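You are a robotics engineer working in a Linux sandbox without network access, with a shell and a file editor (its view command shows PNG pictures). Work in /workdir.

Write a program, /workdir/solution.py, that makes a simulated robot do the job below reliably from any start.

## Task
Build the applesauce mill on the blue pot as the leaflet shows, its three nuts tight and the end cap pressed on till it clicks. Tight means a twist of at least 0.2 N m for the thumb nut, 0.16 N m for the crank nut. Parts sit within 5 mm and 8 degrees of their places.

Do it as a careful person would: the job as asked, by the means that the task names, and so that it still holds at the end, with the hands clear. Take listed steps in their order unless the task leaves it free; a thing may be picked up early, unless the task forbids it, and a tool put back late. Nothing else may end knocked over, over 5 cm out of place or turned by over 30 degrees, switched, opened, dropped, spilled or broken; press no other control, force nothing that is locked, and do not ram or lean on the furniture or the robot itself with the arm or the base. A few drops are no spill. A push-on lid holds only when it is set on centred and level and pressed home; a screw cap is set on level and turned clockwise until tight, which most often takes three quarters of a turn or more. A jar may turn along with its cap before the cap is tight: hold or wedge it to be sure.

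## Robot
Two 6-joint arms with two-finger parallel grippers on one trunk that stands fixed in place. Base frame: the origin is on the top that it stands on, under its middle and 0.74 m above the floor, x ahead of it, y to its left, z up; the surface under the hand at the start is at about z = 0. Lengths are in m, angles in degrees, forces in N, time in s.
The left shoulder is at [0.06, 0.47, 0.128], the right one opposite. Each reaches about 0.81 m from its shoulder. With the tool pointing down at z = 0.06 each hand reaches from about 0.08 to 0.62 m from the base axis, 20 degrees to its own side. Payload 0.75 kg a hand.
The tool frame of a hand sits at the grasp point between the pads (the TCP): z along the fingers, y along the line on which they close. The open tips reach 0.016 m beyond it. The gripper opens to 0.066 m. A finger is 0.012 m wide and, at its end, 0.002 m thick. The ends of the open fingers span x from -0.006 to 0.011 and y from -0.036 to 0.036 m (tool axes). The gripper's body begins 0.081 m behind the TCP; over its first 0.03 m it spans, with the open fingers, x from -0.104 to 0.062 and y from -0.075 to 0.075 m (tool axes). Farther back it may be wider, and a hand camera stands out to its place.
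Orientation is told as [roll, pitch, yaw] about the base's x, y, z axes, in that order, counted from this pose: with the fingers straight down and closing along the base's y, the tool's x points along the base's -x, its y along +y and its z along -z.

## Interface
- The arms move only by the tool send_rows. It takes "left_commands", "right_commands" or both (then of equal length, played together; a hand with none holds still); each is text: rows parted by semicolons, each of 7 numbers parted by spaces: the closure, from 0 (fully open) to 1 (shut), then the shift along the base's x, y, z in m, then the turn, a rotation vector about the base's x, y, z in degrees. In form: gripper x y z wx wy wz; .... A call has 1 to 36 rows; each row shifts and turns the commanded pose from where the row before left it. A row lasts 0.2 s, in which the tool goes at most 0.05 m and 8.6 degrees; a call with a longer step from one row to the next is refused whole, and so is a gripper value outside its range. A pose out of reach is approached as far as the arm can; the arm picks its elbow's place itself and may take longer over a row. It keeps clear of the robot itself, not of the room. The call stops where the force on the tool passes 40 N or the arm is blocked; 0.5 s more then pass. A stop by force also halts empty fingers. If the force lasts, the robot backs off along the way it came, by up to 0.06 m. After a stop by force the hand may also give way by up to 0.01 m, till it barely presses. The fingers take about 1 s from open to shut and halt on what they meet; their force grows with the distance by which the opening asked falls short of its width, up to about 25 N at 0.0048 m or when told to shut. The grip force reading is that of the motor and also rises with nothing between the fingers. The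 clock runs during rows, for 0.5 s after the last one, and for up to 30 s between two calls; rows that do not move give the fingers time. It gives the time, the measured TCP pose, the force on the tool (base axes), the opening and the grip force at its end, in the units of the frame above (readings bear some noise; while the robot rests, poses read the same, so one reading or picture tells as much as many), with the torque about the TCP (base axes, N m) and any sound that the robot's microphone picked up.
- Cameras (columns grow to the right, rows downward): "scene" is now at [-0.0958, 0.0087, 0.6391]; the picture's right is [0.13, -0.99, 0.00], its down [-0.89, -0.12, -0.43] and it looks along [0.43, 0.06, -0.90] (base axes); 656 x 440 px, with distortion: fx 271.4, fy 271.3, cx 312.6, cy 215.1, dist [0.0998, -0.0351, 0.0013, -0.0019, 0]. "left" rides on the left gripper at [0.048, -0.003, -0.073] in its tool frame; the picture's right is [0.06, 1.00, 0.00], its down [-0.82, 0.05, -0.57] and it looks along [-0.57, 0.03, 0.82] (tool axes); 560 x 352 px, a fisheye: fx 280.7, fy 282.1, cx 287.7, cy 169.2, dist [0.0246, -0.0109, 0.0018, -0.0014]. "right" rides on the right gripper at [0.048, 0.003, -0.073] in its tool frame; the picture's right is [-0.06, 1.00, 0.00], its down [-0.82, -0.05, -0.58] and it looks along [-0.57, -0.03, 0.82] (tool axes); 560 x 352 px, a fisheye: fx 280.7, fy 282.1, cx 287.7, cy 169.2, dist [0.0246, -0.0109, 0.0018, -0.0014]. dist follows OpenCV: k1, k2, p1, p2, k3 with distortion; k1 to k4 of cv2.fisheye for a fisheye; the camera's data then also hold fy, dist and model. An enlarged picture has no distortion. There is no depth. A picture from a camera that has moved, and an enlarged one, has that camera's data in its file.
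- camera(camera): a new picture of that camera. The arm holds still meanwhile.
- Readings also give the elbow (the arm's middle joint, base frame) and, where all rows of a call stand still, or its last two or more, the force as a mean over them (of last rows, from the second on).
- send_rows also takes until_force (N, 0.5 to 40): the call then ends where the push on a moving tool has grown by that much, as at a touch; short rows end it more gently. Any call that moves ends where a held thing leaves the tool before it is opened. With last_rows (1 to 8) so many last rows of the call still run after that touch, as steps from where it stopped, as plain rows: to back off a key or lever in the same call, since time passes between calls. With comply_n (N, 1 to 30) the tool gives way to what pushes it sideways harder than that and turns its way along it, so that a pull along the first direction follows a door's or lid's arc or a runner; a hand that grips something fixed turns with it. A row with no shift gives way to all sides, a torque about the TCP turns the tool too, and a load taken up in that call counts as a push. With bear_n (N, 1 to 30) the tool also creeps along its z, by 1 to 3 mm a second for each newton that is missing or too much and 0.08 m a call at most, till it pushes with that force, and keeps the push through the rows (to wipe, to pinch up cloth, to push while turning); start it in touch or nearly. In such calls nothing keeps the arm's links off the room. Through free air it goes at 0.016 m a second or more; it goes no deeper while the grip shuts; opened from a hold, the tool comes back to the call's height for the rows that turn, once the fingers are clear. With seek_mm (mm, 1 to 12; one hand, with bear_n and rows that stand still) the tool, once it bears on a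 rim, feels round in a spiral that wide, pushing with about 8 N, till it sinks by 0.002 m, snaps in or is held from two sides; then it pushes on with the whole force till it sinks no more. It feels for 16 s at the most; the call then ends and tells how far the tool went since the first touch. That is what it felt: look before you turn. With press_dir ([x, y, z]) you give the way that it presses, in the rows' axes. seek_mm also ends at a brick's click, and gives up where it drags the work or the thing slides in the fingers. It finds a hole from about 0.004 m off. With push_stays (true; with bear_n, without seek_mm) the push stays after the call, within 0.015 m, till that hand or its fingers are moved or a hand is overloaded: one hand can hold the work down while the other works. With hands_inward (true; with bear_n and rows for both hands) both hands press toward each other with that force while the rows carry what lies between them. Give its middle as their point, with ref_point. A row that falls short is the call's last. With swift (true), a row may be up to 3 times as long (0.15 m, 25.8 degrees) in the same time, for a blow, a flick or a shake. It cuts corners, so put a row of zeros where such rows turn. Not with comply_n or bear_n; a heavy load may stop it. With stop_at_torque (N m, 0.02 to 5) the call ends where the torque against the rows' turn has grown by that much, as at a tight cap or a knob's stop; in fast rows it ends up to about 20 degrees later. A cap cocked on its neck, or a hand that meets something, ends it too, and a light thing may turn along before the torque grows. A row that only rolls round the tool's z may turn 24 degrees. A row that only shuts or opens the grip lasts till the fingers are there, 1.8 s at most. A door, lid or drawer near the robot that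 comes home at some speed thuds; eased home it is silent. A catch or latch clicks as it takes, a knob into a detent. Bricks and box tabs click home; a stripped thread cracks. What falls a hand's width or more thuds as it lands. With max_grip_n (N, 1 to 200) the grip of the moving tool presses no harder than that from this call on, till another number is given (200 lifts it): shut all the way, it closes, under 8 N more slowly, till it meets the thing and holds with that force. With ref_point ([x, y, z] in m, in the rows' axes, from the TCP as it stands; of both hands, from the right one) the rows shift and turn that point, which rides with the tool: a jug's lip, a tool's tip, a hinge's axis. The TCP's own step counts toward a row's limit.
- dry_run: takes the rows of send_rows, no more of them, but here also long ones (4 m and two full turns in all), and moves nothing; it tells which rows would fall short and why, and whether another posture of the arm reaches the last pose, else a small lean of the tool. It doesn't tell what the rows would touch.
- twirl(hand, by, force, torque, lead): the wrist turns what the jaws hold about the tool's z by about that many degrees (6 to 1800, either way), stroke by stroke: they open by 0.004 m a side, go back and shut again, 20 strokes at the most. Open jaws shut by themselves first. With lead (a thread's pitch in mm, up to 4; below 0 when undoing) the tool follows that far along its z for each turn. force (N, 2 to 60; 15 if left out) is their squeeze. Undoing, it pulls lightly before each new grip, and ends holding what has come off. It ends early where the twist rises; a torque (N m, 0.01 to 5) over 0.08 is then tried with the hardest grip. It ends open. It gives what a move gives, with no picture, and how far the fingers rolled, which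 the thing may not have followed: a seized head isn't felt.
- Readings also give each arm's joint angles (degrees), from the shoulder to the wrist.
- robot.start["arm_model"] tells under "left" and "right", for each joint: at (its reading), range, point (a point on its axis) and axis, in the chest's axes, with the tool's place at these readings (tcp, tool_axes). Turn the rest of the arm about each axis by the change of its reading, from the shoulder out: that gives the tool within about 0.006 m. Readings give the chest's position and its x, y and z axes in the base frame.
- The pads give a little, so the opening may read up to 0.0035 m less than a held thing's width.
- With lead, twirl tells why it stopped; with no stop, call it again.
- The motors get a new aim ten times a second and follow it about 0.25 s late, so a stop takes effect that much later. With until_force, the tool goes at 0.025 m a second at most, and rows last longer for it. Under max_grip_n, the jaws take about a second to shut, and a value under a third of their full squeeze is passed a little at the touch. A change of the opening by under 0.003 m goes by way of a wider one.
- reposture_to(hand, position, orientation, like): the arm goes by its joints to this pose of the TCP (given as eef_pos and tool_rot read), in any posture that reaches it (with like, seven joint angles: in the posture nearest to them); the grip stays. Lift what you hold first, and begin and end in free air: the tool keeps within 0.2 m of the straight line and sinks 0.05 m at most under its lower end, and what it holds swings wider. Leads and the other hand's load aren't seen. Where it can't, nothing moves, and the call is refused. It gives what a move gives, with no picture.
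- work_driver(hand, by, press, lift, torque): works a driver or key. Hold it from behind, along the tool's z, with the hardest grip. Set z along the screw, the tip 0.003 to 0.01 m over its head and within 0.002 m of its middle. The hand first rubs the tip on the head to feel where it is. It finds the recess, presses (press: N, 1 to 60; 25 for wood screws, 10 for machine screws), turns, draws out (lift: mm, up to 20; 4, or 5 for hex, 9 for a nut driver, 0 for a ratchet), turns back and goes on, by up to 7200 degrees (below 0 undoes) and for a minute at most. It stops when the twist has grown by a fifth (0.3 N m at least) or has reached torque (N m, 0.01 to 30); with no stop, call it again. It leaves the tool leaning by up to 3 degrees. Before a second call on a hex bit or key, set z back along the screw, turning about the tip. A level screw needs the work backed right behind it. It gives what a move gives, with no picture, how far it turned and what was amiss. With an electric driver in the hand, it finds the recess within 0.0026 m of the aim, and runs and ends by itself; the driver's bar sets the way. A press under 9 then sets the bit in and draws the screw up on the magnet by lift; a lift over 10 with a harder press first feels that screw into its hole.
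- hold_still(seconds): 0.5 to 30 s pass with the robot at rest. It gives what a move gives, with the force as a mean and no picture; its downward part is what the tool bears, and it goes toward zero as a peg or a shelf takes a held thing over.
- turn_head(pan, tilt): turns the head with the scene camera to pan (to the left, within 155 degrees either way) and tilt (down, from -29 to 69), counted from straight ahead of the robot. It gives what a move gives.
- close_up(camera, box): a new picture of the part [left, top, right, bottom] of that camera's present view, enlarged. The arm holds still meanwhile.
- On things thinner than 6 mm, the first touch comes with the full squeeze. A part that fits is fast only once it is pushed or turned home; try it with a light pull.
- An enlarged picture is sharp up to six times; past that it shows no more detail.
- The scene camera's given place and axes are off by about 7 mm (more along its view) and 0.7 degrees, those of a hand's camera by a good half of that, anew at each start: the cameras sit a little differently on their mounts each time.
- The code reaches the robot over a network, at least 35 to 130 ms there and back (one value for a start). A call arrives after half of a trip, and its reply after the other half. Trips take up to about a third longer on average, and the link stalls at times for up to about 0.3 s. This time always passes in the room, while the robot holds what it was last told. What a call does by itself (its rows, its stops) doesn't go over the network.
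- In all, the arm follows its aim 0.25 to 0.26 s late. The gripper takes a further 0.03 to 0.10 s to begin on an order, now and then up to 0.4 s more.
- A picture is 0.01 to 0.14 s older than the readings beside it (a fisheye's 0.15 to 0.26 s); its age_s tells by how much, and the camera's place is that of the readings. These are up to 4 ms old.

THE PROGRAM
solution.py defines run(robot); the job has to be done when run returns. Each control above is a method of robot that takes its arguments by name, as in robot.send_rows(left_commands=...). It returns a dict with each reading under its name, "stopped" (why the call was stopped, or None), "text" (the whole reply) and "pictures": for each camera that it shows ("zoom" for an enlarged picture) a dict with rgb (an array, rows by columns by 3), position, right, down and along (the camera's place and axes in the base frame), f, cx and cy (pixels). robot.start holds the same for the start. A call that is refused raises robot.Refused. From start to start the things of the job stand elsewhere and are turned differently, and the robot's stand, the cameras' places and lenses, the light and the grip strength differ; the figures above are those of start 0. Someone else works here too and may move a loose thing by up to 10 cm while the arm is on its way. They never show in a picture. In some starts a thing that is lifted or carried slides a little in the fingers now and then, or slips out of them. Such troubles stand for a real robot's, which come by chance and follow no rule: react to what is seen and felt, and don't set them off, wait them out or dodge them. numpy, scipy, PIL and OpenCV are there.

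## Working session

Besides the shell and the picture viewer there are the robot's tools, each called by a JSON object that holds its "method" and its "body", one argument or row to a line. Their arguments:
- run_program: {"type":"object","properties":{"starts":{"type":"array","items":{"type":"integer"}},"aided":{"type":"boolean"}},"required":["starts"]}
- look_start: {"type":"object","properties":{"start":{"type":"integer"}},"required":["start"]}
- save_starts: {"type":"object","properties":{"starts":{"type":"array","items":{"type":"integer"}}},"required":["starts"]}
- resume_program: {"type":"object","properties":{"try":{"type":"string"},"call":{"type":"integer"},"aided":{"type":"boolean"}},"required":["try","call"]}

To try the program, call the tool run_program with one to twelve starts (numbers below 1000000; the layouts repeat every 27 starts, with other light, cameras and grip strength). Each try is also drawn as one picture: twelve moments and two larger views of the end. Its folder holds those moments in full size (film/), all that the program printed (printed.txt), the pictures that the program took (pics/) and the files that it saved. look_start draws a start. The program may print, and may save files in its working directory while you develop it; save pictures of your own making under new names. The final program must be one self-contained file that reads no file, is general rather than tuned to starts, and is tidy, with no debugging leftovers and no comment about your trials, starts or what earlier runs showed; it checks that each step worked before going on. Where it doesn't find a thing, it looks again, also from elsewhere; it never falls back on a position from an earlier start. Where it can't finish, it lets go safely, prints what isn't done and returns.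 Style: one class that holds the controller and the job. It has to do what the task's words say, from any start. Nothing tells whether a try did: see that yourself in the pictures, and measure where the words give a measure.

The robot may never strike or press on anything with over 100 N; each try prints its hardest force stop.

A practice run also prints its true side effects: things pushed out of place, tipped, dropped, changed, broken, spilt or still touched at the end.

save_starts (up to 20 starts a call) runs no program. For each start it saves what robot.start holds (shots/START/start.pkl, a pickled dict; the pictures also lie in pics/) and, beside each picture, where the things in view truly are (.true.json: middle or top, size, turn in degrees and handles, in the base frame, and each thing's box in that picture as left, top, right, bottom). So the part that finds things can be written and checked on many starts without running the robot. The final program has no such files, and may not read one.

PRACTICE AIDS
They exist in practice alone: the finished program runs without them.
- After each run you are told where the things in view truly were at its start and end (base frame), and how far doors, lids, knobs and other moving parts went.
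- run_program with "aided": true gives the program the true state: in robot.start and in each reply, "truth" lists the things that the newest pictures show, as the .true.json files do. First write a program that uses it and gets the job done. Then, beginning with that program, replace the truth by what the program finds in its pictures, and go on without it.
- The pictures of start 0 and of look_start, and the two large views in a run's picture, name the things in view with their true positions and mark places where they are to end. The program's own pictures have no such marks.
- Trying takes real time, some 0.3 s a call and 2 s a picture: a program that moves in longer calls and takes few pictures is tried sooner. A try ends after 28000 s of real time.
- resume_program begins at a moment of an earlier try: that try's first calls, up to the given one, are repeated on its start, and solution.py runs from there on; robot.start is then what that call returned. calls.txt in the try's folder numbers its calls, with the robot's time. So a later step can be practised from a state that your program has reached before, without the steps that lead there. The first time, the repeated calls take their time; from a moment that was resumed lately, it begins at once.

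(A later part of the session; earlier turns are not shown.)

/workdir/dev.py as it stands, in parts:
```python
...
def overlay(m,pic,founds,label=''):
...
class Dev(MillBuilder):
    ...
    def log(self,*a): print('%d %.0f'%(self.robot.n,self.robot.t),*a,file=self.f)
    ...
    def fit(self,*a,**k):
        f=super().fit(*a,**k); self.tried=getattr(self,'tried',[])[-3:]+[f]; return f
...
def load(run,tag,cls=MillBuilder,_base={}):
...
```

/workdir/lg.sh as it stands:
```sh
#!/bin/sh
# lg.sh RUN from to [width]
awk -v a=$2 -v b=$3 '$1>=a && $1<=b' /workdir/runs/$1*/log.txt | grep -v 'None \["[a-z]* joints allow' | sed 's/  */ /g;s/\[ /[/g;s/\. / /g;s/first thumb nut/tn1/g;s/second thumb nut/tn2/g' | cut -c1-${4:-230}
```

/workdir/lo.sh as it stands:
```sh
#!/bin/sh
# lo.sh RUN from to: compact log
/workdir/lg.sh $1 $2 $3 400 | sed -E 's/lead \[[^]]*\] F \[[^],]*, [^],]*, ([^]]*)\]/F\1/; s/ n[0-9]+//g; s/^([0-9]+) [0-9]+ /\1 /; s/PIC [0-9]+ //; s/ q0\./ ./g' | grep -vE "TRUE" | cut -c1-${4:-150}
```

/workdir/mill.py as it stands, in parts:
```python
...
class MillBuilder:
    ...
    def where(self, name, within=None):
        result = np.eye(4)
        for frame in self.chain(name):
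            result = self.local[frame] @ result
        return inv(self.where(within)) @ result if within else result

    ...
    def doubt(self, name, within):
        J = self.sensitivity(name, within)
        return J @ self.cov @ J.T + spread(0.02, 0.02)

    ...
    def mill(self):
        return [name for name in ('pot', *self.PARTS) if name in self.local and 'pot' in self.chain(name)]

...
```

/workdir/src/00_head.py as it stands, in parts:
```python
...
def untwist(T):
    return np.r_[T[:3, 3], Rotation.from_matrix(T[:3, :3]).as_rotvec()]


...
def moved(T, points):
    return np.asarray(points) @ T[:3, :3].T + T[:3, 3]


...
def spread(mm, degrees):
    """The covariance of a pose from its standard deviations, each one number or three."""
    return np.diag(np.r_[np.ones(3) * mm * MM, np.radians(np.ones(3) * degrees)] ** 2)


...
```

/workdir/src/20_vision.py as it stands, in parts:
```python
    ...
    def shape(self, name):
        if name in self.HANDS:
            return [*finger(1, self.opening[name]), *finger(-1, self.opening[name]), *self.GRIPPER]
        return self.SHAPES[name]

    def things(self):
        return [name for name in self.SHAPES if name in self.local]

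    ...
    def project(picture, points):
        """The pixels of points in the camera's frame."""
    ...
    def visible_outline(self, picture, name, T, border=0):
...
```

View /workdir/v/a.jpg

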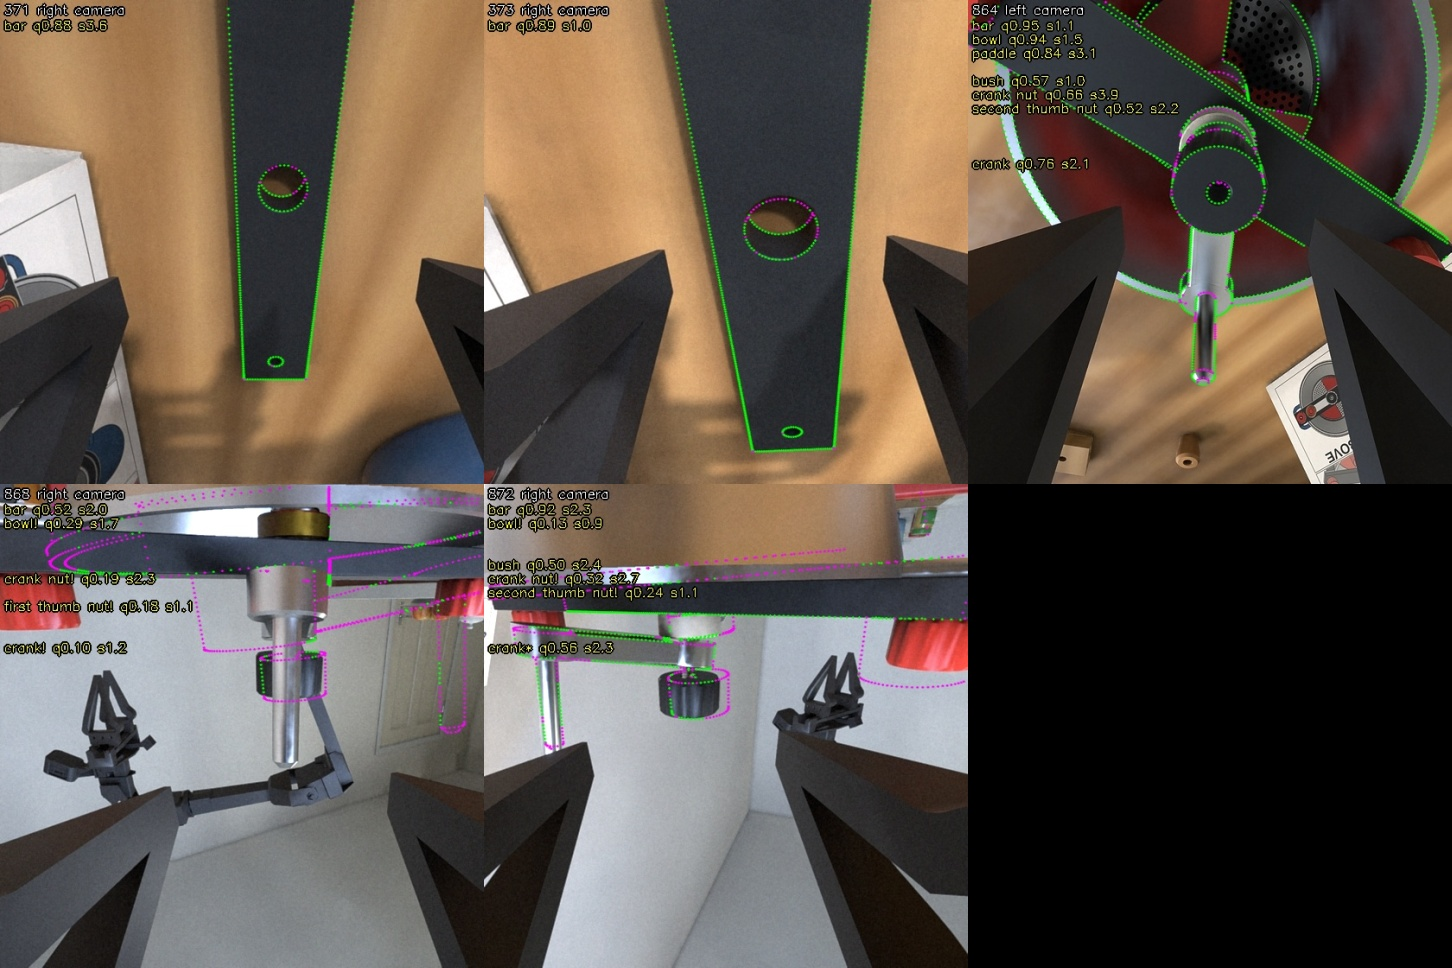

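```bash
cd /workdir && cat > t_tmp.py <<'E'
from dev import *
import glob,re
for d in sorted(glob.glob('runs/03[34]*')):
    r=d[5:]; ns=[int(x) for x in re.findall(r'PIC (\d+) right.* bar.* crank[*!]* q',open(d+'/log.txt').read())]
    for n in ns:
        m=load(r,n)
        if 'crank' not in m.mill(): continue
        cam='right camera'; T,D=m.where('bar',cam),m.doubt('bar',cam)
        fs=[m.fit(m.pic,'bar',T,D) for _ in range(3)]
        g=max((m.fit(m.pic,'bar',T,D+spread(4,1)) for _ in range(3)),key=lambda f:f['quality'])
        print(r,n,[round(float(f['quality']),2) for f in fs],'%.2f'%g['quality'],(untwist(inv(T)@g['pose'])*[1e3,1e3,1e3,57,57,57]).round(1),'sd',(np.sqrt(np.diag(D))*[1e3,1e3,1e3,57,57,57]).round(1)); break
E
OMP_NUM_THREADS=1 python3 t_tmp.py; grep -h REFIND runs/03[234]*/log.txt | grep -v -E '\[ *-?0\. +-?0\. +-?0\.\]' | head -30
```

```text
033_start190 837 [0.82, 0.82, 0.82] 0.82 [-0.1  0.3 -0.5 -0.6  0.2 -0.6] sd [1.4 1.9 1.6 0.4 0.4 0.4]
033_start192 830 [0.78, 0.8, 0.79] 0.84 [-0.3 -0.6 -3.2  1.9  0.3 -0.9] sd [1.7 1.2 1.4 0.4 0.4 0.4]
033_start196 808 [0.85, 0.85, 0.86] 0.85 [ 0.9 -1.1 -0.8 -0.5  0.2 -0.2] sd [1.3 1.6 1.4 0.4 0.4 0.4]
033_start198 786 [0.86, 0.85, 0.86] 0.89 [-1.2  0.5 -0.3  0.5 -0.2 -0.4] sd [1.9 1.4 1.5 0.4 0.4 0.4]
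033_start201 1189 [0.86, 0.86, 0.86] 0.89 [-2.1  1.5 -2.2  2.9 -0.1 -0.9] sd [1.4 1.7 1.4 0.4 0.4 0.4]
033_start202 842 [0.85, 0.85, 0.84] 0.85 [ 1.   2.   0.8 -0.2  0.2 -0.6] sd [1.4 1.6 1.4 0.4 0.4 0.4]
033_start204 789 [0.89, 0.89, 0.9] 0.90 [-2.3 -1.3 -0.7  0.4  0.3 -0.1] sd [1.7 1.3 1.5 0.4 0.4 0.4]
033_start205 878 [0.88, 0.88, 0.88] 0.90 [-3.4  1.5  1.1  0.4  0.1 -0.1] sd [1.8 1.4 1.5 0.4 0.4 0.4]
033_start206 1064 [0.86, 0.85, 0.85] 0.86 [-0.8 -0.4 -1.2 -0.3  0.3 -0.3] sd [1.3 1.7 1.5 0.4 0.4 0.4]
033_start211 935 [0.88, 0.88, 0.89] 0.88 [-0.3  2.4  0.8  0.8 -0.1  0.5] sd [1.3 1.6 1.6 0.4 0.4 0.4]
034_start193 845 [0.89, 0.9, 0.89] 0.89 [-1.  -0.2 -0.8 -0.4 -0.2 -0.1] sd [1.4 1.5 1.3 0.3 0.4 0.4]
034_start197 782 [0.89, 0.9, 0.89] 0.90 [-1.9  0.  -1.2  1.   0.  -0.5] sd [1.6 1.7 1.4 0.4 0.4 0.4]
034_start208 854 [0.79, 0.8, 0.81] 0.81 [-2.   0.  -3.6  2.8 -0.3 -0.7] sd [1.3 1.6 1.4 0.4 0.4 0.4]
034_start209 820 [0.91, 0.91, 0.9] 0.91 [-0.2 -0.9  0.4 -0.6 -0.1 -0.6] sd [1.3 1.8 1.6 0.4 0.4 0.4]
034_start210 815 [0.76, 0.8, 0.79] 0.83 [ 0.2 -7.3 -1.4 -0.8  0.1 -1.1] sd [1.6 1.2 1.4 0.4 0.4 0.4]
034_start212 1166 [0.82, 0.82, 0.82] 0.83 [-0.9 -0.7 -1.3  0.5 -0.4  1.6] sd [1.3 1.8 1.6 0.4 0.4 0.4]
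034_start213 777 [0.95, 0.96, 0.94] 0.97 [-1.1  1.8 -0.4  0.   0.6 -0.3] sd [1.7 1.9 1.7 0.4 0.5 0.5]
034_start214 868 [0.25, 0.24, 0.26] 0.23 [-2.5  1.3 -8.3 -1.   1.8 -0.1] sd [1.8 1.3 1.4 0.4 0.4 0.4]
034_start220 810 [0.83, 0.83, 0.83] 0.87 [ 1.2 -0.9  0.3  0.1 -0.3 -0.9] sd [1.4 1.6 1.4 0.4 0.4 0.4]
034_start224 824 [0.95, 0.94, 0.95] 0.96 [ 1.5 -0.1 -0.3 -2.  -0.3 -1. ] sd [1.6 1.7 1.4 0.4 0.4 0.4]
034_start228 906 [0.81, 0.81, 0.81] 0.85 [ 1.9  0.1 -1.   0.2  0.1 -0.9] sd [1.5 1.7 1.4 0.4 0.4 0.4]
034_start233 824 [0.87, 0.87, 0.87] 0.87 [-2.  -0.5  1.1  0.   0.1 -0.5] sd [1.4 1.6 1.4 0.3 0.4 0.4]
798 1104 REFIND crank [20. -0. -0.] 1.0s
1016 1443 REFIND crank [-0.  0. -9.] 1.8s
1026 1516 REFIND crank [ -0.   0. -27.] 0.8s
1035 1528 REFIND bar [0. 0. 9.] 0.6s
1038 1533 REFIND crank [ 0.  0. 18.] 1.1s
939 1328 REFIND crank [  0.   0. -18.] 1.8s
938 1425 REFIND crank [-0.  0.  9.] 1.4s
616 883 REFIND bar [ 0.  0. -9.] 1.0s
832 1170 REFIND crank [-0.  0. 18.] 1.5s
979 1431 REFIND crank [0. 0. 9.] 1.8s
953 1396 REFIND crank [-0. -0. -9.] 1.9s
921 1342 REFIND crank [ -0.  -0. -18.] 1.6s
741 1046 REFIND crank [-10.   0.   0.] 1.1s
855 1255 REFIND crank [-0.  0. 18.] 1.6s
941 1406 REFIND bar [ 0.  0. -9.] 1.2s
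973 1412 REFIND crank [ 0.  0. -9.] 2.4s
758 1052 REFIND crank [ 0.  0. -9.] 2.5s
868 1236 REFIND bar [ -0.   0. -54.] 1.0s
872 1244 REFIND bar [ 0.  0. 81.] 0.9s
889 1266 REFIND bar [  0.  -0. -27.] 0.9s
910 1306 REFIND bar [ 0.  0. 63.] 0.8s
910 1306 REFIND crank [ -0.   0. -45.] 1.4s
915 1317 REFIND bar [  0.   0. -36.] 0.9s
915 1317 REFIND crank [ 0.  0. 54.] 1.5s
812 1188 REFIND crank [-0. -0. -9.] 2.3s
1199 1654 REFIND cap [ 3. -2. -0.] 1.7s
```

```bash
cd /workdir && cat > ex.py <<'E'
"""ex.py RUN n,n,.. : overlay of the expected (unfitted) outlines"""
from dev import *
ims=[]
for n in map(int,sys.argv[2].split(',')):
    m=load(sys.argv[1],n); fs=[]
    for name in m.things():
        T=m.where(name,m.pic['camera']); p=m.visible_outline(m.pic,name,T)[0] if name not in('mast',) else []
        if len(p): fs.append((name,dict(pixels=m.project(m.pic,moved(T,p)),support=np.ones(len(p)),quality=0,surprise=0)))
    im=overlay(m,m.pic,fs,str(n)); ims.append(cv2.copyMakeBorder(im,0,560-im.shape[0],0,0,0))
cv2.imwrite('v/a.jpg',np.hstack(ims))
E
python3 ex.py 034_start214 868,889,910;  ./lo.sh 034_start214 874 925 170 | grep -v "scene $"
```

```text
880 mv r 19 err [-0.5 -1 0.3] F5.9 op 0.062
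887 REVIEW 11s []
889 REFIND bar [0 -0 -27.] 0.9s
889 scene bar .82 s2.0; paddle .72 s2.5; crank .82 s3.4; bush .96 s2.2; crank nut .78 s1.4; tn2 .77 s1.2; tn1 .70 s2.1; pot .82 s1.0; bowl .84 s1.7
889 SAVE tighten crank nut wall 1999
889 SAVE revolve crank wall 1999
889 REVOLVE crank -45 305
890 mv l 20 err [-1.3 -0.1 2.2] F-10.5 op 0.0419
891 left bar .56 s2.7; bowl .84 s4.8; paddle! .69 s6.4; crank* .78 s1.6; bush .74 s4.2; crank nut .61 s3.1
892 mv l 3 err [0.3 -1 -1 ] F8.3 op 0.0419
893 mv l 2 err [0.6 0.6 0.2] F7.4 op 0.0419
894 left bar .91 s1.5; bowl .88 s0.6; paddle .92 s0.7; crank .71 s3.7; bush .91 s1.6; crank nut .59 s1.6
895 mv l 1 err [0.5 1 -0.7] F7.0 op 0.0419
896 mv l 1 err [-0.8 0.2 -0.5] F-1.7 op 0.0419
898 roll 9 to -5 T 0.03 lead [-0 -0 0.1 0.3 0.1 0.4] 0.0267
901 mv l 4 err [-0.4 0.5 1.3] F-10.7 op 0.0419
902 left bar .94 s1.1; bowl .93 s1.2; paddle .81 s2.0; bush .90 s1.0; crank nut .71 s1.7; tn2 .71 s1.3; tn1 .85 s1.7; crank .73 s3.8
903 mv l 20 err [1.5 -1.8 2.2] F6.0 op 0.0419
905 mv r 14 err [-1.4 0.1 -1.5] F0.9 op 0.0502
906 REFIND crank [-0 0 -0.] 1.9s
906 right bar! .73 s9.7; bowl! .21 s3.7; crank nut .45 s2.0; tn2! .72 s6.0; tn1! .07 s1.7; washer .65 s1.9; crank* .57 s1.9
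907 mv r 3 err [-0.1 1.2 -3.4] F1.0 op 0.0502
908 mv r 1 err [0.7 0.6 -3.3] F-3.4 op 0.0502
909 mv r 1 err [0.2 0.1 -1.6] F-5.2 op 0.0502
910 REFIND bar [0 0 63.] 0.8s
910 REFIND crank [-0 0 -45.] 1.4s
910 right bar .89 s4.8; bowl! .23 s2.4; bush .50 s1.1; crank nut! .33 s2.3; tn2! .08 s1.8; tn1! .41 s1.1; crank* .79 s1.5
911 mv r 3 err [-1.4 -0.4 -2.2] F-5.0 op 0.0502
912 mv r 1 err [0.4 0.1 -0.7] F-4.4 op 0.0502
914 mv l 20 err [2 0.6 0.2] F-10.9 op 0.0419
915 REFIND bar [0 0 -36.] 0.9s
915 REFIND crank [0 0 54.] 1.5s
915 left bar .80 s4.0; bowl .85 s1.6; paddle! .27 s2.0; crank* .93 s2.8; bush .93 s0.5; crank nut .68 s2.0
916 mv l 3 err [-0.4 -0 0.2] F8.6 op 0.0419
917 mv l 2 err [-0.4 -0 0.4] F7.0 op 0.0419
918 left bar .88 s1.9; bowl .88 s1.4; paddle .60 s3.2; crank .84 s2.1; bush .87 s1.4; crank nut .64 s2.4
919 mv l 1 err [0.7 -0.5 -0.2] F6.4 op 0.0419
921 roll 300 to 149 T 0.09 lead [-0 0.1 -0.1 -0.1 -0.1 0.6] 0.0251
924 roll -300 to -151 T -0.01 lead [0.1 -0 -0.1 0.1 0 -0.6] 0.0422
925 left bar .79 s2.3; bowl .83 s1.6; paddle .57 s2.4; crank .79 s2.0; bush .89 s1.2; crank nut .69 s1.5
```

View /workdir/v/a.jpg

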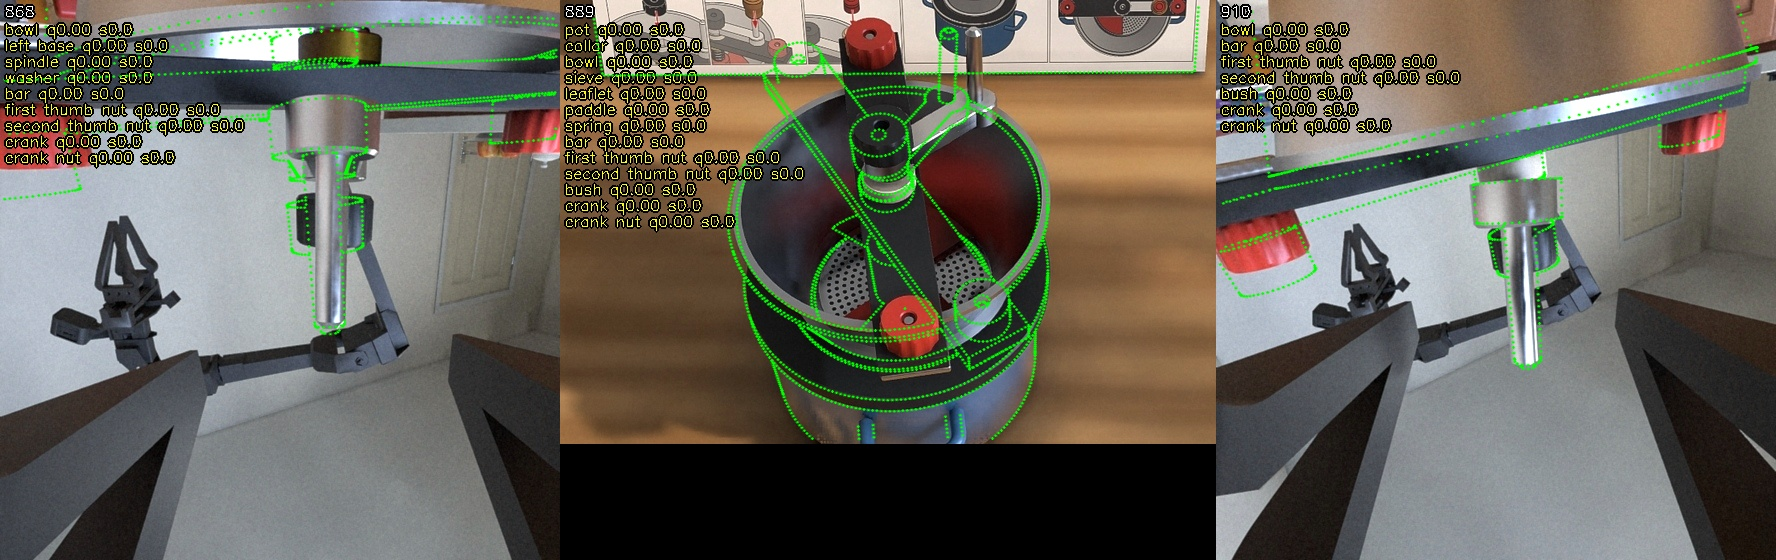

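```bash
cd /workdir && wc -l src/*.py && cat src/00_head.py src/10_filter.py
```

```text
  281 src/00_head.py
  115 src/10_filter.py
  311 src/20_vision.py
   84 src/30_motion.py
  178 src/40_plan.py
  228 src/50_search.py
  589 src/60_job.py
 1786 total
"""Builds the applesauce mill on the blue pot, step by step as its leaflet shows.

Every part has a small solid model. The models' outlines are fitted to the edges in the pictures, and one Kalman filter
joins these fits into the poses of the parts, of the cameras and of the hands, whose joint errors it learns on the way.
Models are given in mm, everything else in m; angles are in degrees unless a name says otherwise.
"""
import itertools
from collections import namedtuple

import cv2
import numpy as np
from numpy.linalg import inv, norm
from scipy.spatial import ConvexHull, KDTree
from scipy.spatial.transform import Rotation

MM = 0.001

# base: the part that it goes on; seat: its place there; entry: the height over the seat where it may first touch;
# period: the turn after which it looks the same, 0 if round; pads: the heights to grip it at; width: its width there.
Part = namedtuple('Part', 'base seat entry period pads width')
Mishap = RuntimeError


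def pose(turn=(0, 0, 0), at=(0, 0, 0)):
    """A rigid transform from a rotation vector and a position."""
    result = np.eye(4)
    result[:3, :3] = cv2.Rodrigues(np.radians(np.asarray(turn, float)))[0]
    result[:3, 3] = at
    return result


def shift(x=0.0, y=0.0, z=0.0):
    return pose(at=(x, y, z))


def spin(angle):
    return pose((0, 0, angle))


def twist(x):
    """The transform for a small step of three lengths and three angles in radians."""
    return pose(np.degrees(x[3:]), x[:3])


def untwist(T):
    return np.r_[T[:3, 3], Rotation.from_matrix(T[:3, :3]).as_rotvec()]


def step_between(a, b):
    """The shift and the turn, both in the base's axes, that lead from pose a to pose b."""
    return np.r_[b[:3, 3] - a[:3, 3], Rotation.from_matrix(b[:3, :3] @ a[:3, :3].T).as_rotvec(degrees=True)]


def stepped(T, step):
    result = pose(step[3:]) @ T
    result[:3, 3] = T[:3, 3] + step[:3]
    return result


def adjoint(T):
    R = T[:3, :3]
    return np.block([[R, np.cross(np.eye(3), T[:3, 3]) @ R], [np.zeros((3, 3)), R]])


def moved(T, points):
    return np.asarray(points) @ T[:3, :3].T + T[:3, 3]


def unit(v):
    return v / (norm(v, axis=-1, keepdims=True) + 1e-12)


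def bearing(v):
    return np.degrees(np.arctan2(v[1], v[0]))


def lean(T):
    return np.degrees(np.arccos(np.clip(T[2, 2], -1, 1)))


def wrapped(angle, period=360):
    return (angle + period / 2) % period - period / 2


def spread(mm, degrees):
    """The covariance of a pose from its standard deviations, each one number or three."""
    return np.diag(np.r_[np.ones(3) * mm * MM, np.radians(np.ones(3) * degrees)] ** 2)


def lathe(*profile, x=0):
    """A turned solid from its (radius, height) corners, listed anticlockwise."""
    return 'lathe', np.array(profile, float) * MM, np.array([x * MM, 0, 0])


def wire(points):
    """Edges without a body."""
    return 'wire', np.array(points, float) * MM, None


def hull(points):
    """A convex body without edges."""
    points = np.array(points, float) * MM
    return 'hull', points, np.unique(ConvexHull(points).equations.round(7), axis=0)


def block(x0, x1, y, z0, z1):
    return hull(list(itertools.product((x0, x1), (-y, y), (z0, z1))))


def ring(radius, z, x=0):
    a = np.linspace(0, 2 * np.pi, 33)
    return wire(np.c_[x + radius * np.cos(a), radius * np.sin(a), z + 0 * a])


def bore(radius, depth, x=0):
    """The edges of a hole through a plate."""
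    upper = ring(radius, depth, x)
    return [upper, ('wire', upper[1], (x * MM, radius * MM, depth * MM))]


def oblong(x0, x1, y, z):
    return wire([(x0, -y, z), (x1, -y, z), (x1, y, z), (x0, y, z), (x0, -y, z)])


def box(x0, x1, y, z0, z1):
    posts = [wire([(x, side, z0), (x, side, z1)]) for x in (x0, x1) for side in (-y, y)]
    return [block(x0, x1, y, z0, z1), oblong(x0, x1, y, z0), oblong(x0, x1, y, z1), *posts]


def pot_handle(s):
    legs = [wire([(s * 78, y, 64), (s * 93, y, 64)]) for y in (-26.9, -19.1, 19.1, 26.9)]
    bow = [wire([(s * x, -16, 64), (s * x, 16, 64)]) for x in (96.2, 104)]
    return [*legs, *bow, block(s * 78, s * 104, 26, 60, 64)]


def bowl_lug(s):
    stud = lathe((0, 80), (2.8, 80), (2.8, 100), (2.2, 101), (0, 101), x=s * 90)
    edge = wire([(s * 78, -16, 80), (s * 104, -16, 80), (s * 104, 16, 80), (s * 78, 16, 80)])
    return [block(s * 77, s * 104, 16, 76.5, 80), block(s * 77, s * 81, 16, 79, 80.6), edge, stud]


def paddle_blade(s):
    a = np.radians(np.r_[0, np.linspace(0, 90, 13), 90])
    r = np.r_[14.3, [45.2] * 13, 14.3]
    edge = np.c_[s * r * np.cos(a), s * r * np.sin(a), 2.9 + 16.8 * a / a[-1]]
    slices = [np.vstack([edge[i:i + 4], edge[[i, i + 3]] * (0.3, 0.3, 1)]) for i in (1, 4, 7, 10)]
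    return [wire(edge), *[hull(np.vstack([p - (0, 0, 0.8), p - (0, 0, 2.5)])) for p in slices]]


def board():
    return [wire([(0, 210, 2), (153, 210, 265), (153, -210, 265), (0, -210, 2), (0, 210, 2)]),
            hull([(x, y, z) for x, z in ((1, 0), (154, 265), (193, 0)) for y in (-209, 209)])]


def arm_base():
    """The foot of an arm. Parts may lie partly under its plate, which therefore only screens the view."""
    plate = hull([(112 * np.cos(a), 112 * np.sin(a), z) for a in np.radians(np.arange(22.5, 360, 45)) for z in (0, 8.5)])
    return [lathe((0, 0), (92, 0), (92, 5), (76, 6), (72, 75), (48, 76), (48, 150), (0, 150)), ('screen', *plate[1:])]


def finger(s, opening):
    def placed(points):
        return [(x, s * (opening / MM / 2 + y), z) for x, y, z in points]

    edge = [(16.6, 20, -25), (8.6, 1.6, 16), (8.6, -0.1, 16), (-1.4, -0.1, 16), (-20, 5.1, -35)]
    tip = edge + [(-1.4, 1.6, 16), (-17, 20, -25), (18.5, 5.1, -35)]
    root = [(x, y, z) for x in (-21, 20) for y, z in ((5, -35), (21, -25), (33, -38), (33, -81), (8, -81))]
    return [wire(placed(edge)), hull(placed(tip)), hull(placed(root))]


class MillBuilder:
    """The controller and the job."""

    SHAPES = {
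        'pot': [lathe((0, 0), (74, 0), (77, 3.2), (77, 79.7), (73.5, 79.7), (0, 5)),
                *pot_handle(1), *pot_handle(-1)],
        'collar': [lathe((53.7, 0), (71, 0), (71, 6.3), (82.1, 6.3), (82.1, 17.8), (53.7, 17.8))],
        'bowl': [lathe((41.1, 0), (53.4, 0), (53.4, 18), (60, 18), (60, 20.2), (54.8, 20.2), (78, 77), (79.3, 77),
                       (79.3, 80), (75, 80), (49.3, 13), (49.3, 4), (41.1, 4)), *bowl_lug(1), *bowl_lug(-1)],
        'sieve': [lathe((0, 0), (47.5, 0), (47.5, 2.4), (9.9, 2.4), (9.9, 21.7), (6.1, 21.7), (4.4, 19.6), (4.4, 4),
                        (0, 4))],
        'holder': box(-28, 28, 28, 0, 20),
        'finished mill': [lathe((0, 0), (100, 0), (100, 175), (0, 200))],
        'left base': arm_base(),
        'right base': arm_base(),
        'mast': [lathe((0, 0), (55, 0), (55, 45), (42, 45), (42, 95), (0, 95)),
                 hull([(x - 0.25 * z, y, 95 + z) for x in (-18, 18) for y in (-18, 18) for z in (0, 480)])],
        'leaflet': board(),
        'other leaflet': board(),
        'spindle': [lathe((0, 0), (2.5, 0), (4, 1.5), (4, 15), (0, 15)), *box(-5.5, 5.5, 5.5, 15, 35.8),
                    lathe((0, 36), (5, 36), (5, 89.3), (0, 89.3)), *box(-3.4, 3.4, 3.4, 89.3, 96.3),
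                    lathe((0, 97.3), (2.8, 97.3), (2.8, 107.8), (1.9, 109), (0, 109))],
        'paddle': [lathe((0, 0), (14.3, 0), (14.3, 39.9), (0, 39.9)), oblong(-6, 6, 6, 40.01), *paddle_blade(1),
                   *paddle_blade(-1)],
        'spring': [lathe((6.9, 1), (8.55, 1), (8.55, 21.8), (6.9, 21.8))],
        'washer': [lathe((5.7, 0), (13, 0), (13, 6.5), (12.5, 7), (6.4, 7), (5.7, 6))],
        'bar': [*box(-104, 104, 16, 0, 10), *bore(3.6, 10, 90), *bore(3.6, 10, -90), *bore(8.3, 10)],
        'first thumb nut': [lathe((3.3, 0), (12.4, 0), (12.15, 14), (3.3, 14))],
        'second thumb nut': [lathe((3.3, 0), (12.4, 0), (12.15, 14), (3.3, 14))],
        'bush': [lathe((5.3, 0), (7.9, 0), (7.9, 9.5), (13, 9.5), (13, 17.5), (12.6, 18), (6.1, 18), (5.3, 17.2))],
        'crank': [lathe((0, 0), (11, 0), (11, 9.1), (0, 9.1)), oblong(-3.7, 3.7, 3.7, 9.11), block(8, 53, 7.7, 0, 9.2),
                  *[wire([(8, y, z), (52, y, z)]) for y in (-7.7, 7.7) for z in (0, 9.1)],
                  lathe((0, 0), (11, 0), (11, 8.8), (4, 8.8), (4, 47.9), (2, 50), (0, 50), x=60)],
        'crank nut': [lathe((3.2, 0), (13.2, 0), (13.1, 15), (3.2, 15))],
        'grip': [lathe((4.6, 0), (11.3, 0), (11.3, 8.8), (13.5, 19.8), (13.5, 28), (11, 31), (5.4, 31), (4.6, 30.3))],
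        'cap': [lathe((0, 0), (9, 0), (9, 12.9), (6, 15.1), (4, 15.8), (0, 16)), ring(9.05, 8.6)],
    }
    # The leaflet's steps, in their order.
    PARTS = {
        'collar': Part('pot', (0, 0, 73.5), 6, 0, (12,), 28.6),
        'bowl': Part('collar', (0, 0, 0), 18, 180, (55,), 3),
        'sieve': Part('bowl', (0, 0, 4), 10, 0, (11,), 19.8),
        'spindle': Part('sieve', (0, 0, 6), 16, 90, (72, 84), 10),
        'paddle': Part('spindle', (0, 0, -2), 111, 180, (30,), 28.6),
        'spring': Part('spindle', (0, 0, 38), 71, 0, (13,), 18),
        'washer': Part('spindle', (0, 0, 61), 48, 0, (5,), 26),
        'bar': Part('bowl', (0, 0, 80), 39, 180, (5.5,), 32),
        'first thumb nut': Part('bowl', (90, 0, 90), 11, 0, (7,), 24.5),
        'second thumb nut': Part('bowl', (-90, 0, 90), 11, 0, (7,), 24.5),
        'bush': Part('spindle', (0, 0, 70.5), 39, 0, (15,), 26),
        'crank': Part('spindle', (0, 0, 89), 20, 360, (5.5,), 15.6),
        'crank nut': Part('spindle', (0, 0, 98.6), 11, 0, (8,), 26.2),
        'grip': Part('crank', (60, 0, 9), 41, 0, (23,), 27),
        'cap': Part('crank', (60, 0, 41), 9, 0, (7,), 18),
    }
    TORQUES = {'first thumb nut': 0.2, 'second thumb nut': 0.2, 'crank nut': 0.16}
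    # A nut starts so many mm, and as many turns, above its seat.
    THREAD = 6
    # What is looked for, the plainest things first.
    SOUGHT = ('leaflet', 'other leaflet', 'bowl', 'pot', 'collar', 'sieve', 'bar', 'paddle', 'holder', 'first thumb nut',
              'second thumb nut', 'washer', 'bush', 'crank nut', 'grip', 'cap', 'crank', 'spring')
    # Log lightness against the picture, log red over green and log blue over green; then how much each may vary.
    COLOURS = {
        ('paddle', 'first thumb nut', 'second thumb nut', 'cap'): ((-0.3, 0.85, -0.08), (0.6, 0.25, 0.15)),
        ('washer',): ((-0.5, 0.24, -0.9), (0.7, 0.15, 0.25)),
        ('collar', 'bar', 'crank nut'): ((-0.65, -0.06, 0.08), (0.45, 0.12, 0.15)),
        ('bush', 'leaflet', 'other leaflet'): ((0.55, 0, 0), (0.35, 0.12, 0.15)),
        ('grip', 'holder'): ((0, 0.22, -0.28), (0.5, 0.18, 0.24)),
        ('pot', 'bowl', 'sieve', 'spindle', 'spring', 'crank'): ((0, 0.05, -0.05), (0.5, 0.15, 0.2)),
    }
    # The gripper's rail, its camera, its motor and the housing on its far side.
    GRIPPER = [block(-24, 22, 76, -112, -81), block(42, 64, 11, -92, -72), block(-28, 28, 28, -225, -112),
               block(-106, -24, 24, -145, -90)]
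    HANDS = ('left', 'right')
    UPPER_ARM, FOREARM, WRIST = 0.30594, 0.3, 0.1997
    JOINT_RANGE = np.array([(-165, 165), (-45, 76), (14, 160), (-150, 150), (15, 123), (-168, 168)])
    JOINT_ERRORS = (1.5, 1.5, 1.5, 2.5, 1.5, 2.5, 0.5, 0.5, 0.5)
    WIDEST = 0.066
    DOWN = pose((0, 180, 0))
    PAD = np.array([0.002, 0, 0.012])
    TILTS = (0, 15, 30, 45, 60, -15, -30, -40)
    TABLE = np.array([(-0.03, -0.58), (0.74, 0.62)])
    MAP, CELL, MAP_CORNER = (330, 500), 0.004, np.array([-0.4, -1.0])

    def __init__(self, robot):
        start = robot.start
        self.robot, self.random = robot, np.random.default_rng(0)
        self.parent, self.local, self.slot, self.errors, self.cov = {}, {}, {}, {}, np.zeros((0, 0))
        self.lens = {word + ' camera': picture for word, picture in start['pictures'].items()}
        self.shoulder = {h: np.add(start['chest position'], start['arm_model'][h]['point'][1]) for h in self.HANDS}
        self.read = {h: self.reading(start, h) for h in self.HANDS}
        self.aim = {h: self.posture(h, self.read[h]) for h in self.HANDS}
        self.droop = {h: np.zeros(6) for h in self.HANDS}
        self.closure = {h: 0.0 for h in self.HANDS}
        self.opening = {h: start[h + '_opening'] for h in self.HANDS}
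        self.joints = {h: start[h + '_joint angles'] for h in self.HANDS}
        self.given_mount = {h: inv(self.read[h]) @ self.given_pose(start['pictures'][h]) for h in self.HANDS}
        self.skins = {name: self.skin(shape, 0.003) for name, shape in self.SHAPES.items()}
        self.body = self.skin(self.GRIPPER, 0.012)
        self.finger = self.skin(finger(1, 0), 0.006)
        self.unknown = np.zeros(self.MAP, np.float32)
        self.origin, self.misses, self.setbacks = {}, [], 0
        self.thread, self.clicked = dict.fromkeys(self.TORQUES, self.THREAD), False
        self.add_frame('mast', None, np.eye(4), spread(0, 0))
        for hand in self.HANDS:
            self.add_frame(hand + ' base', None, shift(*self.shoulder[hand][:2]), spread(0, 0))
            self.errors[hand + ' arm'] = np.zeros(9)
            self.add_frame(hand + ' arm', None, self.read[hand], np.diag(np.radians(self.JOINT_ERRORS) ** 2))
            self.add_frame(hand, hand + ' arm', np.eye(4), spread(0.8, 0.2))
            self.add_frame(hand + ' camera', hand, self.given_mount[hand], spread(5, 0.4))

    # ---- Kinematics. A posture is six angles: swivel, shoulder, elbow, forearm roll, wrist bend and tool roll. ----

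    def links(self, hand, posture):
        """The frames at the shoulder, the elbow, the wrist and the tool."""
        swivel, shoulder, elbow, roll, bend, tool_roll = posture
        frames = [pose((0, 0, swivel), self.shoulder[hand]) @ pose((0, shoulder, 0))]
        frames.append(frames[0] @ pose((0, elbow, 0), (0, 0, self.UPPER_ARM)))
        frames.append(frames[1] @ pose((0, 0, roll), (0, 0, self.FOREARM)) @ pose((0, bend, 0)))
        frames.append(frames[2] @ pose((0, 0, tool_roll), (0, 0, self.WRIST)))
        return frames

    def posture(self, hand, tool):
        """The elbow-up posture for a tool pose; out of reach, its elbow is straight."""
        a, b = self.UPPER_ARM, self.FOREARM
        wrist = tool[:3, 3] - self.WRIST * tool[:3, 2] - self.shoulder[hand]
        elbow = np.arccos(np.clip((wrist @ wrist - a * a - b * b) / (2 * a * b), -1, 1))
        shoulder = np.arccos(wrist[2] / norm(wrist)) - np.arctan2(b * np.sin(elbow), a + b * np.cos(elbow))
        shoulder, elbow = np.degrees([shoulder, elbow])
        rest = inv(spin(bearing(wrist)) @ pose((0, shoulder + elbow, 0))) @ tool
        return np.array([bearing(wrist), shoulder, elbow, bearing(rest[:2, 2]), lean(rest), bearing(rest[2, :2] * (-1, 1))])

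    def joint_room(self, posture):
        """How far each joint is from the nearer end of its range."""
        return np.minimum(posture - self.JOINT_RANGE[:, 0], self.JOINT_RANGE[:, 1] - posture)

    def true_tool(self, hand, read, errors):
        """The tool's pose for a read one, given six joint offsets and three sags in radians."""
        posture = self.posture(hand, read)
        sag = np.sin(np.radians(np.cumsum(posture[[1, 2, 4]]))) * errors[6:]
        return self.links(hand, posture + np.degrees(errors[:6] + [0, sag[0], sag[1], 0, sag[2], 0]))[3]

    def as_read(self, hand, tool):
        """What the robot would read with the hand truly at this pose."""
        goal, read = tool @ inv(self.local[hand]), tool
        for _ in range(4):
            read = self.links(hand, self.posture(hand, read))[3]
            read = read @ inv(self.true_tool(hand, read, self.errors[hand + ' arm'])) @ goal
        return read

    # ---- The filter: a tree of frames, each with an uncertain pose in its parent. None is the base frame. ----

    def add_frame(self, name, parent, local, covariance):
        """Adds a frame, or forgets all that was known of it."""
        if name not in self.slot:
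            self.slot[name] = slice(len(self.cov), len(self.cov) + len(covariance))
            self.cov = np.pad(self.cov, (0, len(covariance)))
        slot = self.slot[name]
        self.parent[name], self.local[name] = parent, local
        self.cov[slot, :] = self.cov[:, slot] = 0
        self.cov[slot, slot] = covariance

    def chain(self, name):
        return [name] + self.chain(self.parent[name]) if name else []

    def where(self, name, within=None):
        result = np.eye(4)
        for frame in self.chain(name):
            result = self.local[frame] @ result
        return inv(self.where(within)) @ result if within else result

    def sensitivity(self, name, within):
        """How a frame's pose within another one changes with the state, in its own axes."""
        result, here = np.zeros((6, len(self.cov))), inv(self.where(name))
        for sign, start in ((1, name), (-1, within)):
            for frame in self.chain(start):
                effect = sign * adjoint(here @ self.where(frame))
                if frame in self.errors:
                    hand, back = frame.split()[0], inv(self.local[frame])
                    nudged = [self.true_tool(hand, self.read[hand], self.errors[frame] + e) for e in 1e-5 * np.eye(9)]
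                    effect = effect @ np.array([untwist(back @ T) / 1e-5 for T in nudged]).T
                result[:, self.slot[frame]] += effect
        return result

    def doubt(self, name, within):
        J = self.sensitivity(name, within)
        return J @ self.cov @ J.T + spread(0.02, 0.02)

    def learn(self, name, within, information, pull):
        """Takes in a measurement of one frame within another, given in information form."""
        J = self.sensitivity(name, within)
        gain = self.cov @ J.T @ inv(np.eye(6) + information @ J @ self.cov @ J.T)
        change = gain @ pull
        self.cov = self.cov - gain @ information @ J @ self.cov
        self.cov = (self.cov + self.cov.T) / 2
        for frame in self.local:
            if frame in self.errors:
                hand = frame.split()[0]
                self.errors[frame] = self.errors[frame] + change[self.slot[frame]]
                self.local[frame] = self.true_tool(hand, self.read[hand], self.errors[frame])
            else:
                self.local[frame] = self.local[frame] @ twist(change[self.slot[frame]])

    def loosen(self, name, covariance, pivot=np.eye(4)):
        """Allows for an unknown motion about a pivot, which is given in the frame itself."""
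        self.cov[self.slot[name], self.slot[name]] += adjoint(pivot) @ covariance @ adjoint(pivot).T

    def attach(self, name, parent):
        """From now on the frame moves with another parent."""
        change = np.eye(len(self.cov))
        change[self.slot[name]] = self.sensitivity(name, parent)
        self.local[name], self.parent[name] = self.where(name, parent), parent
        self.cov = change @ self.cov @ change.T

    def track(self, hand, read):
        """Follows a new reading. The hand's small error beyond the joint model fades as the arm moves on."""
        step = step_between(self.read[hand], read)
        kept = np.exp(-(norm(step[:3]) + 0.003 * norm(step[3:]) + 0.002) / 0.2)
        slot = self.slot[hand]
        self.cov[slot, :] *= kept
        self.cov[:, slot] *= kept
        self.cov[slot, slot] += (1 - kept ** 2) * spread(0.8, 0.2)
        self.local[hand] = twist(kept * untwist(self.local[hand]))
        self.read[hand] = read
        self.local[hand + ' arm'] = self.true_tool(hand, read, self.errors[hand + ' arm'])
```

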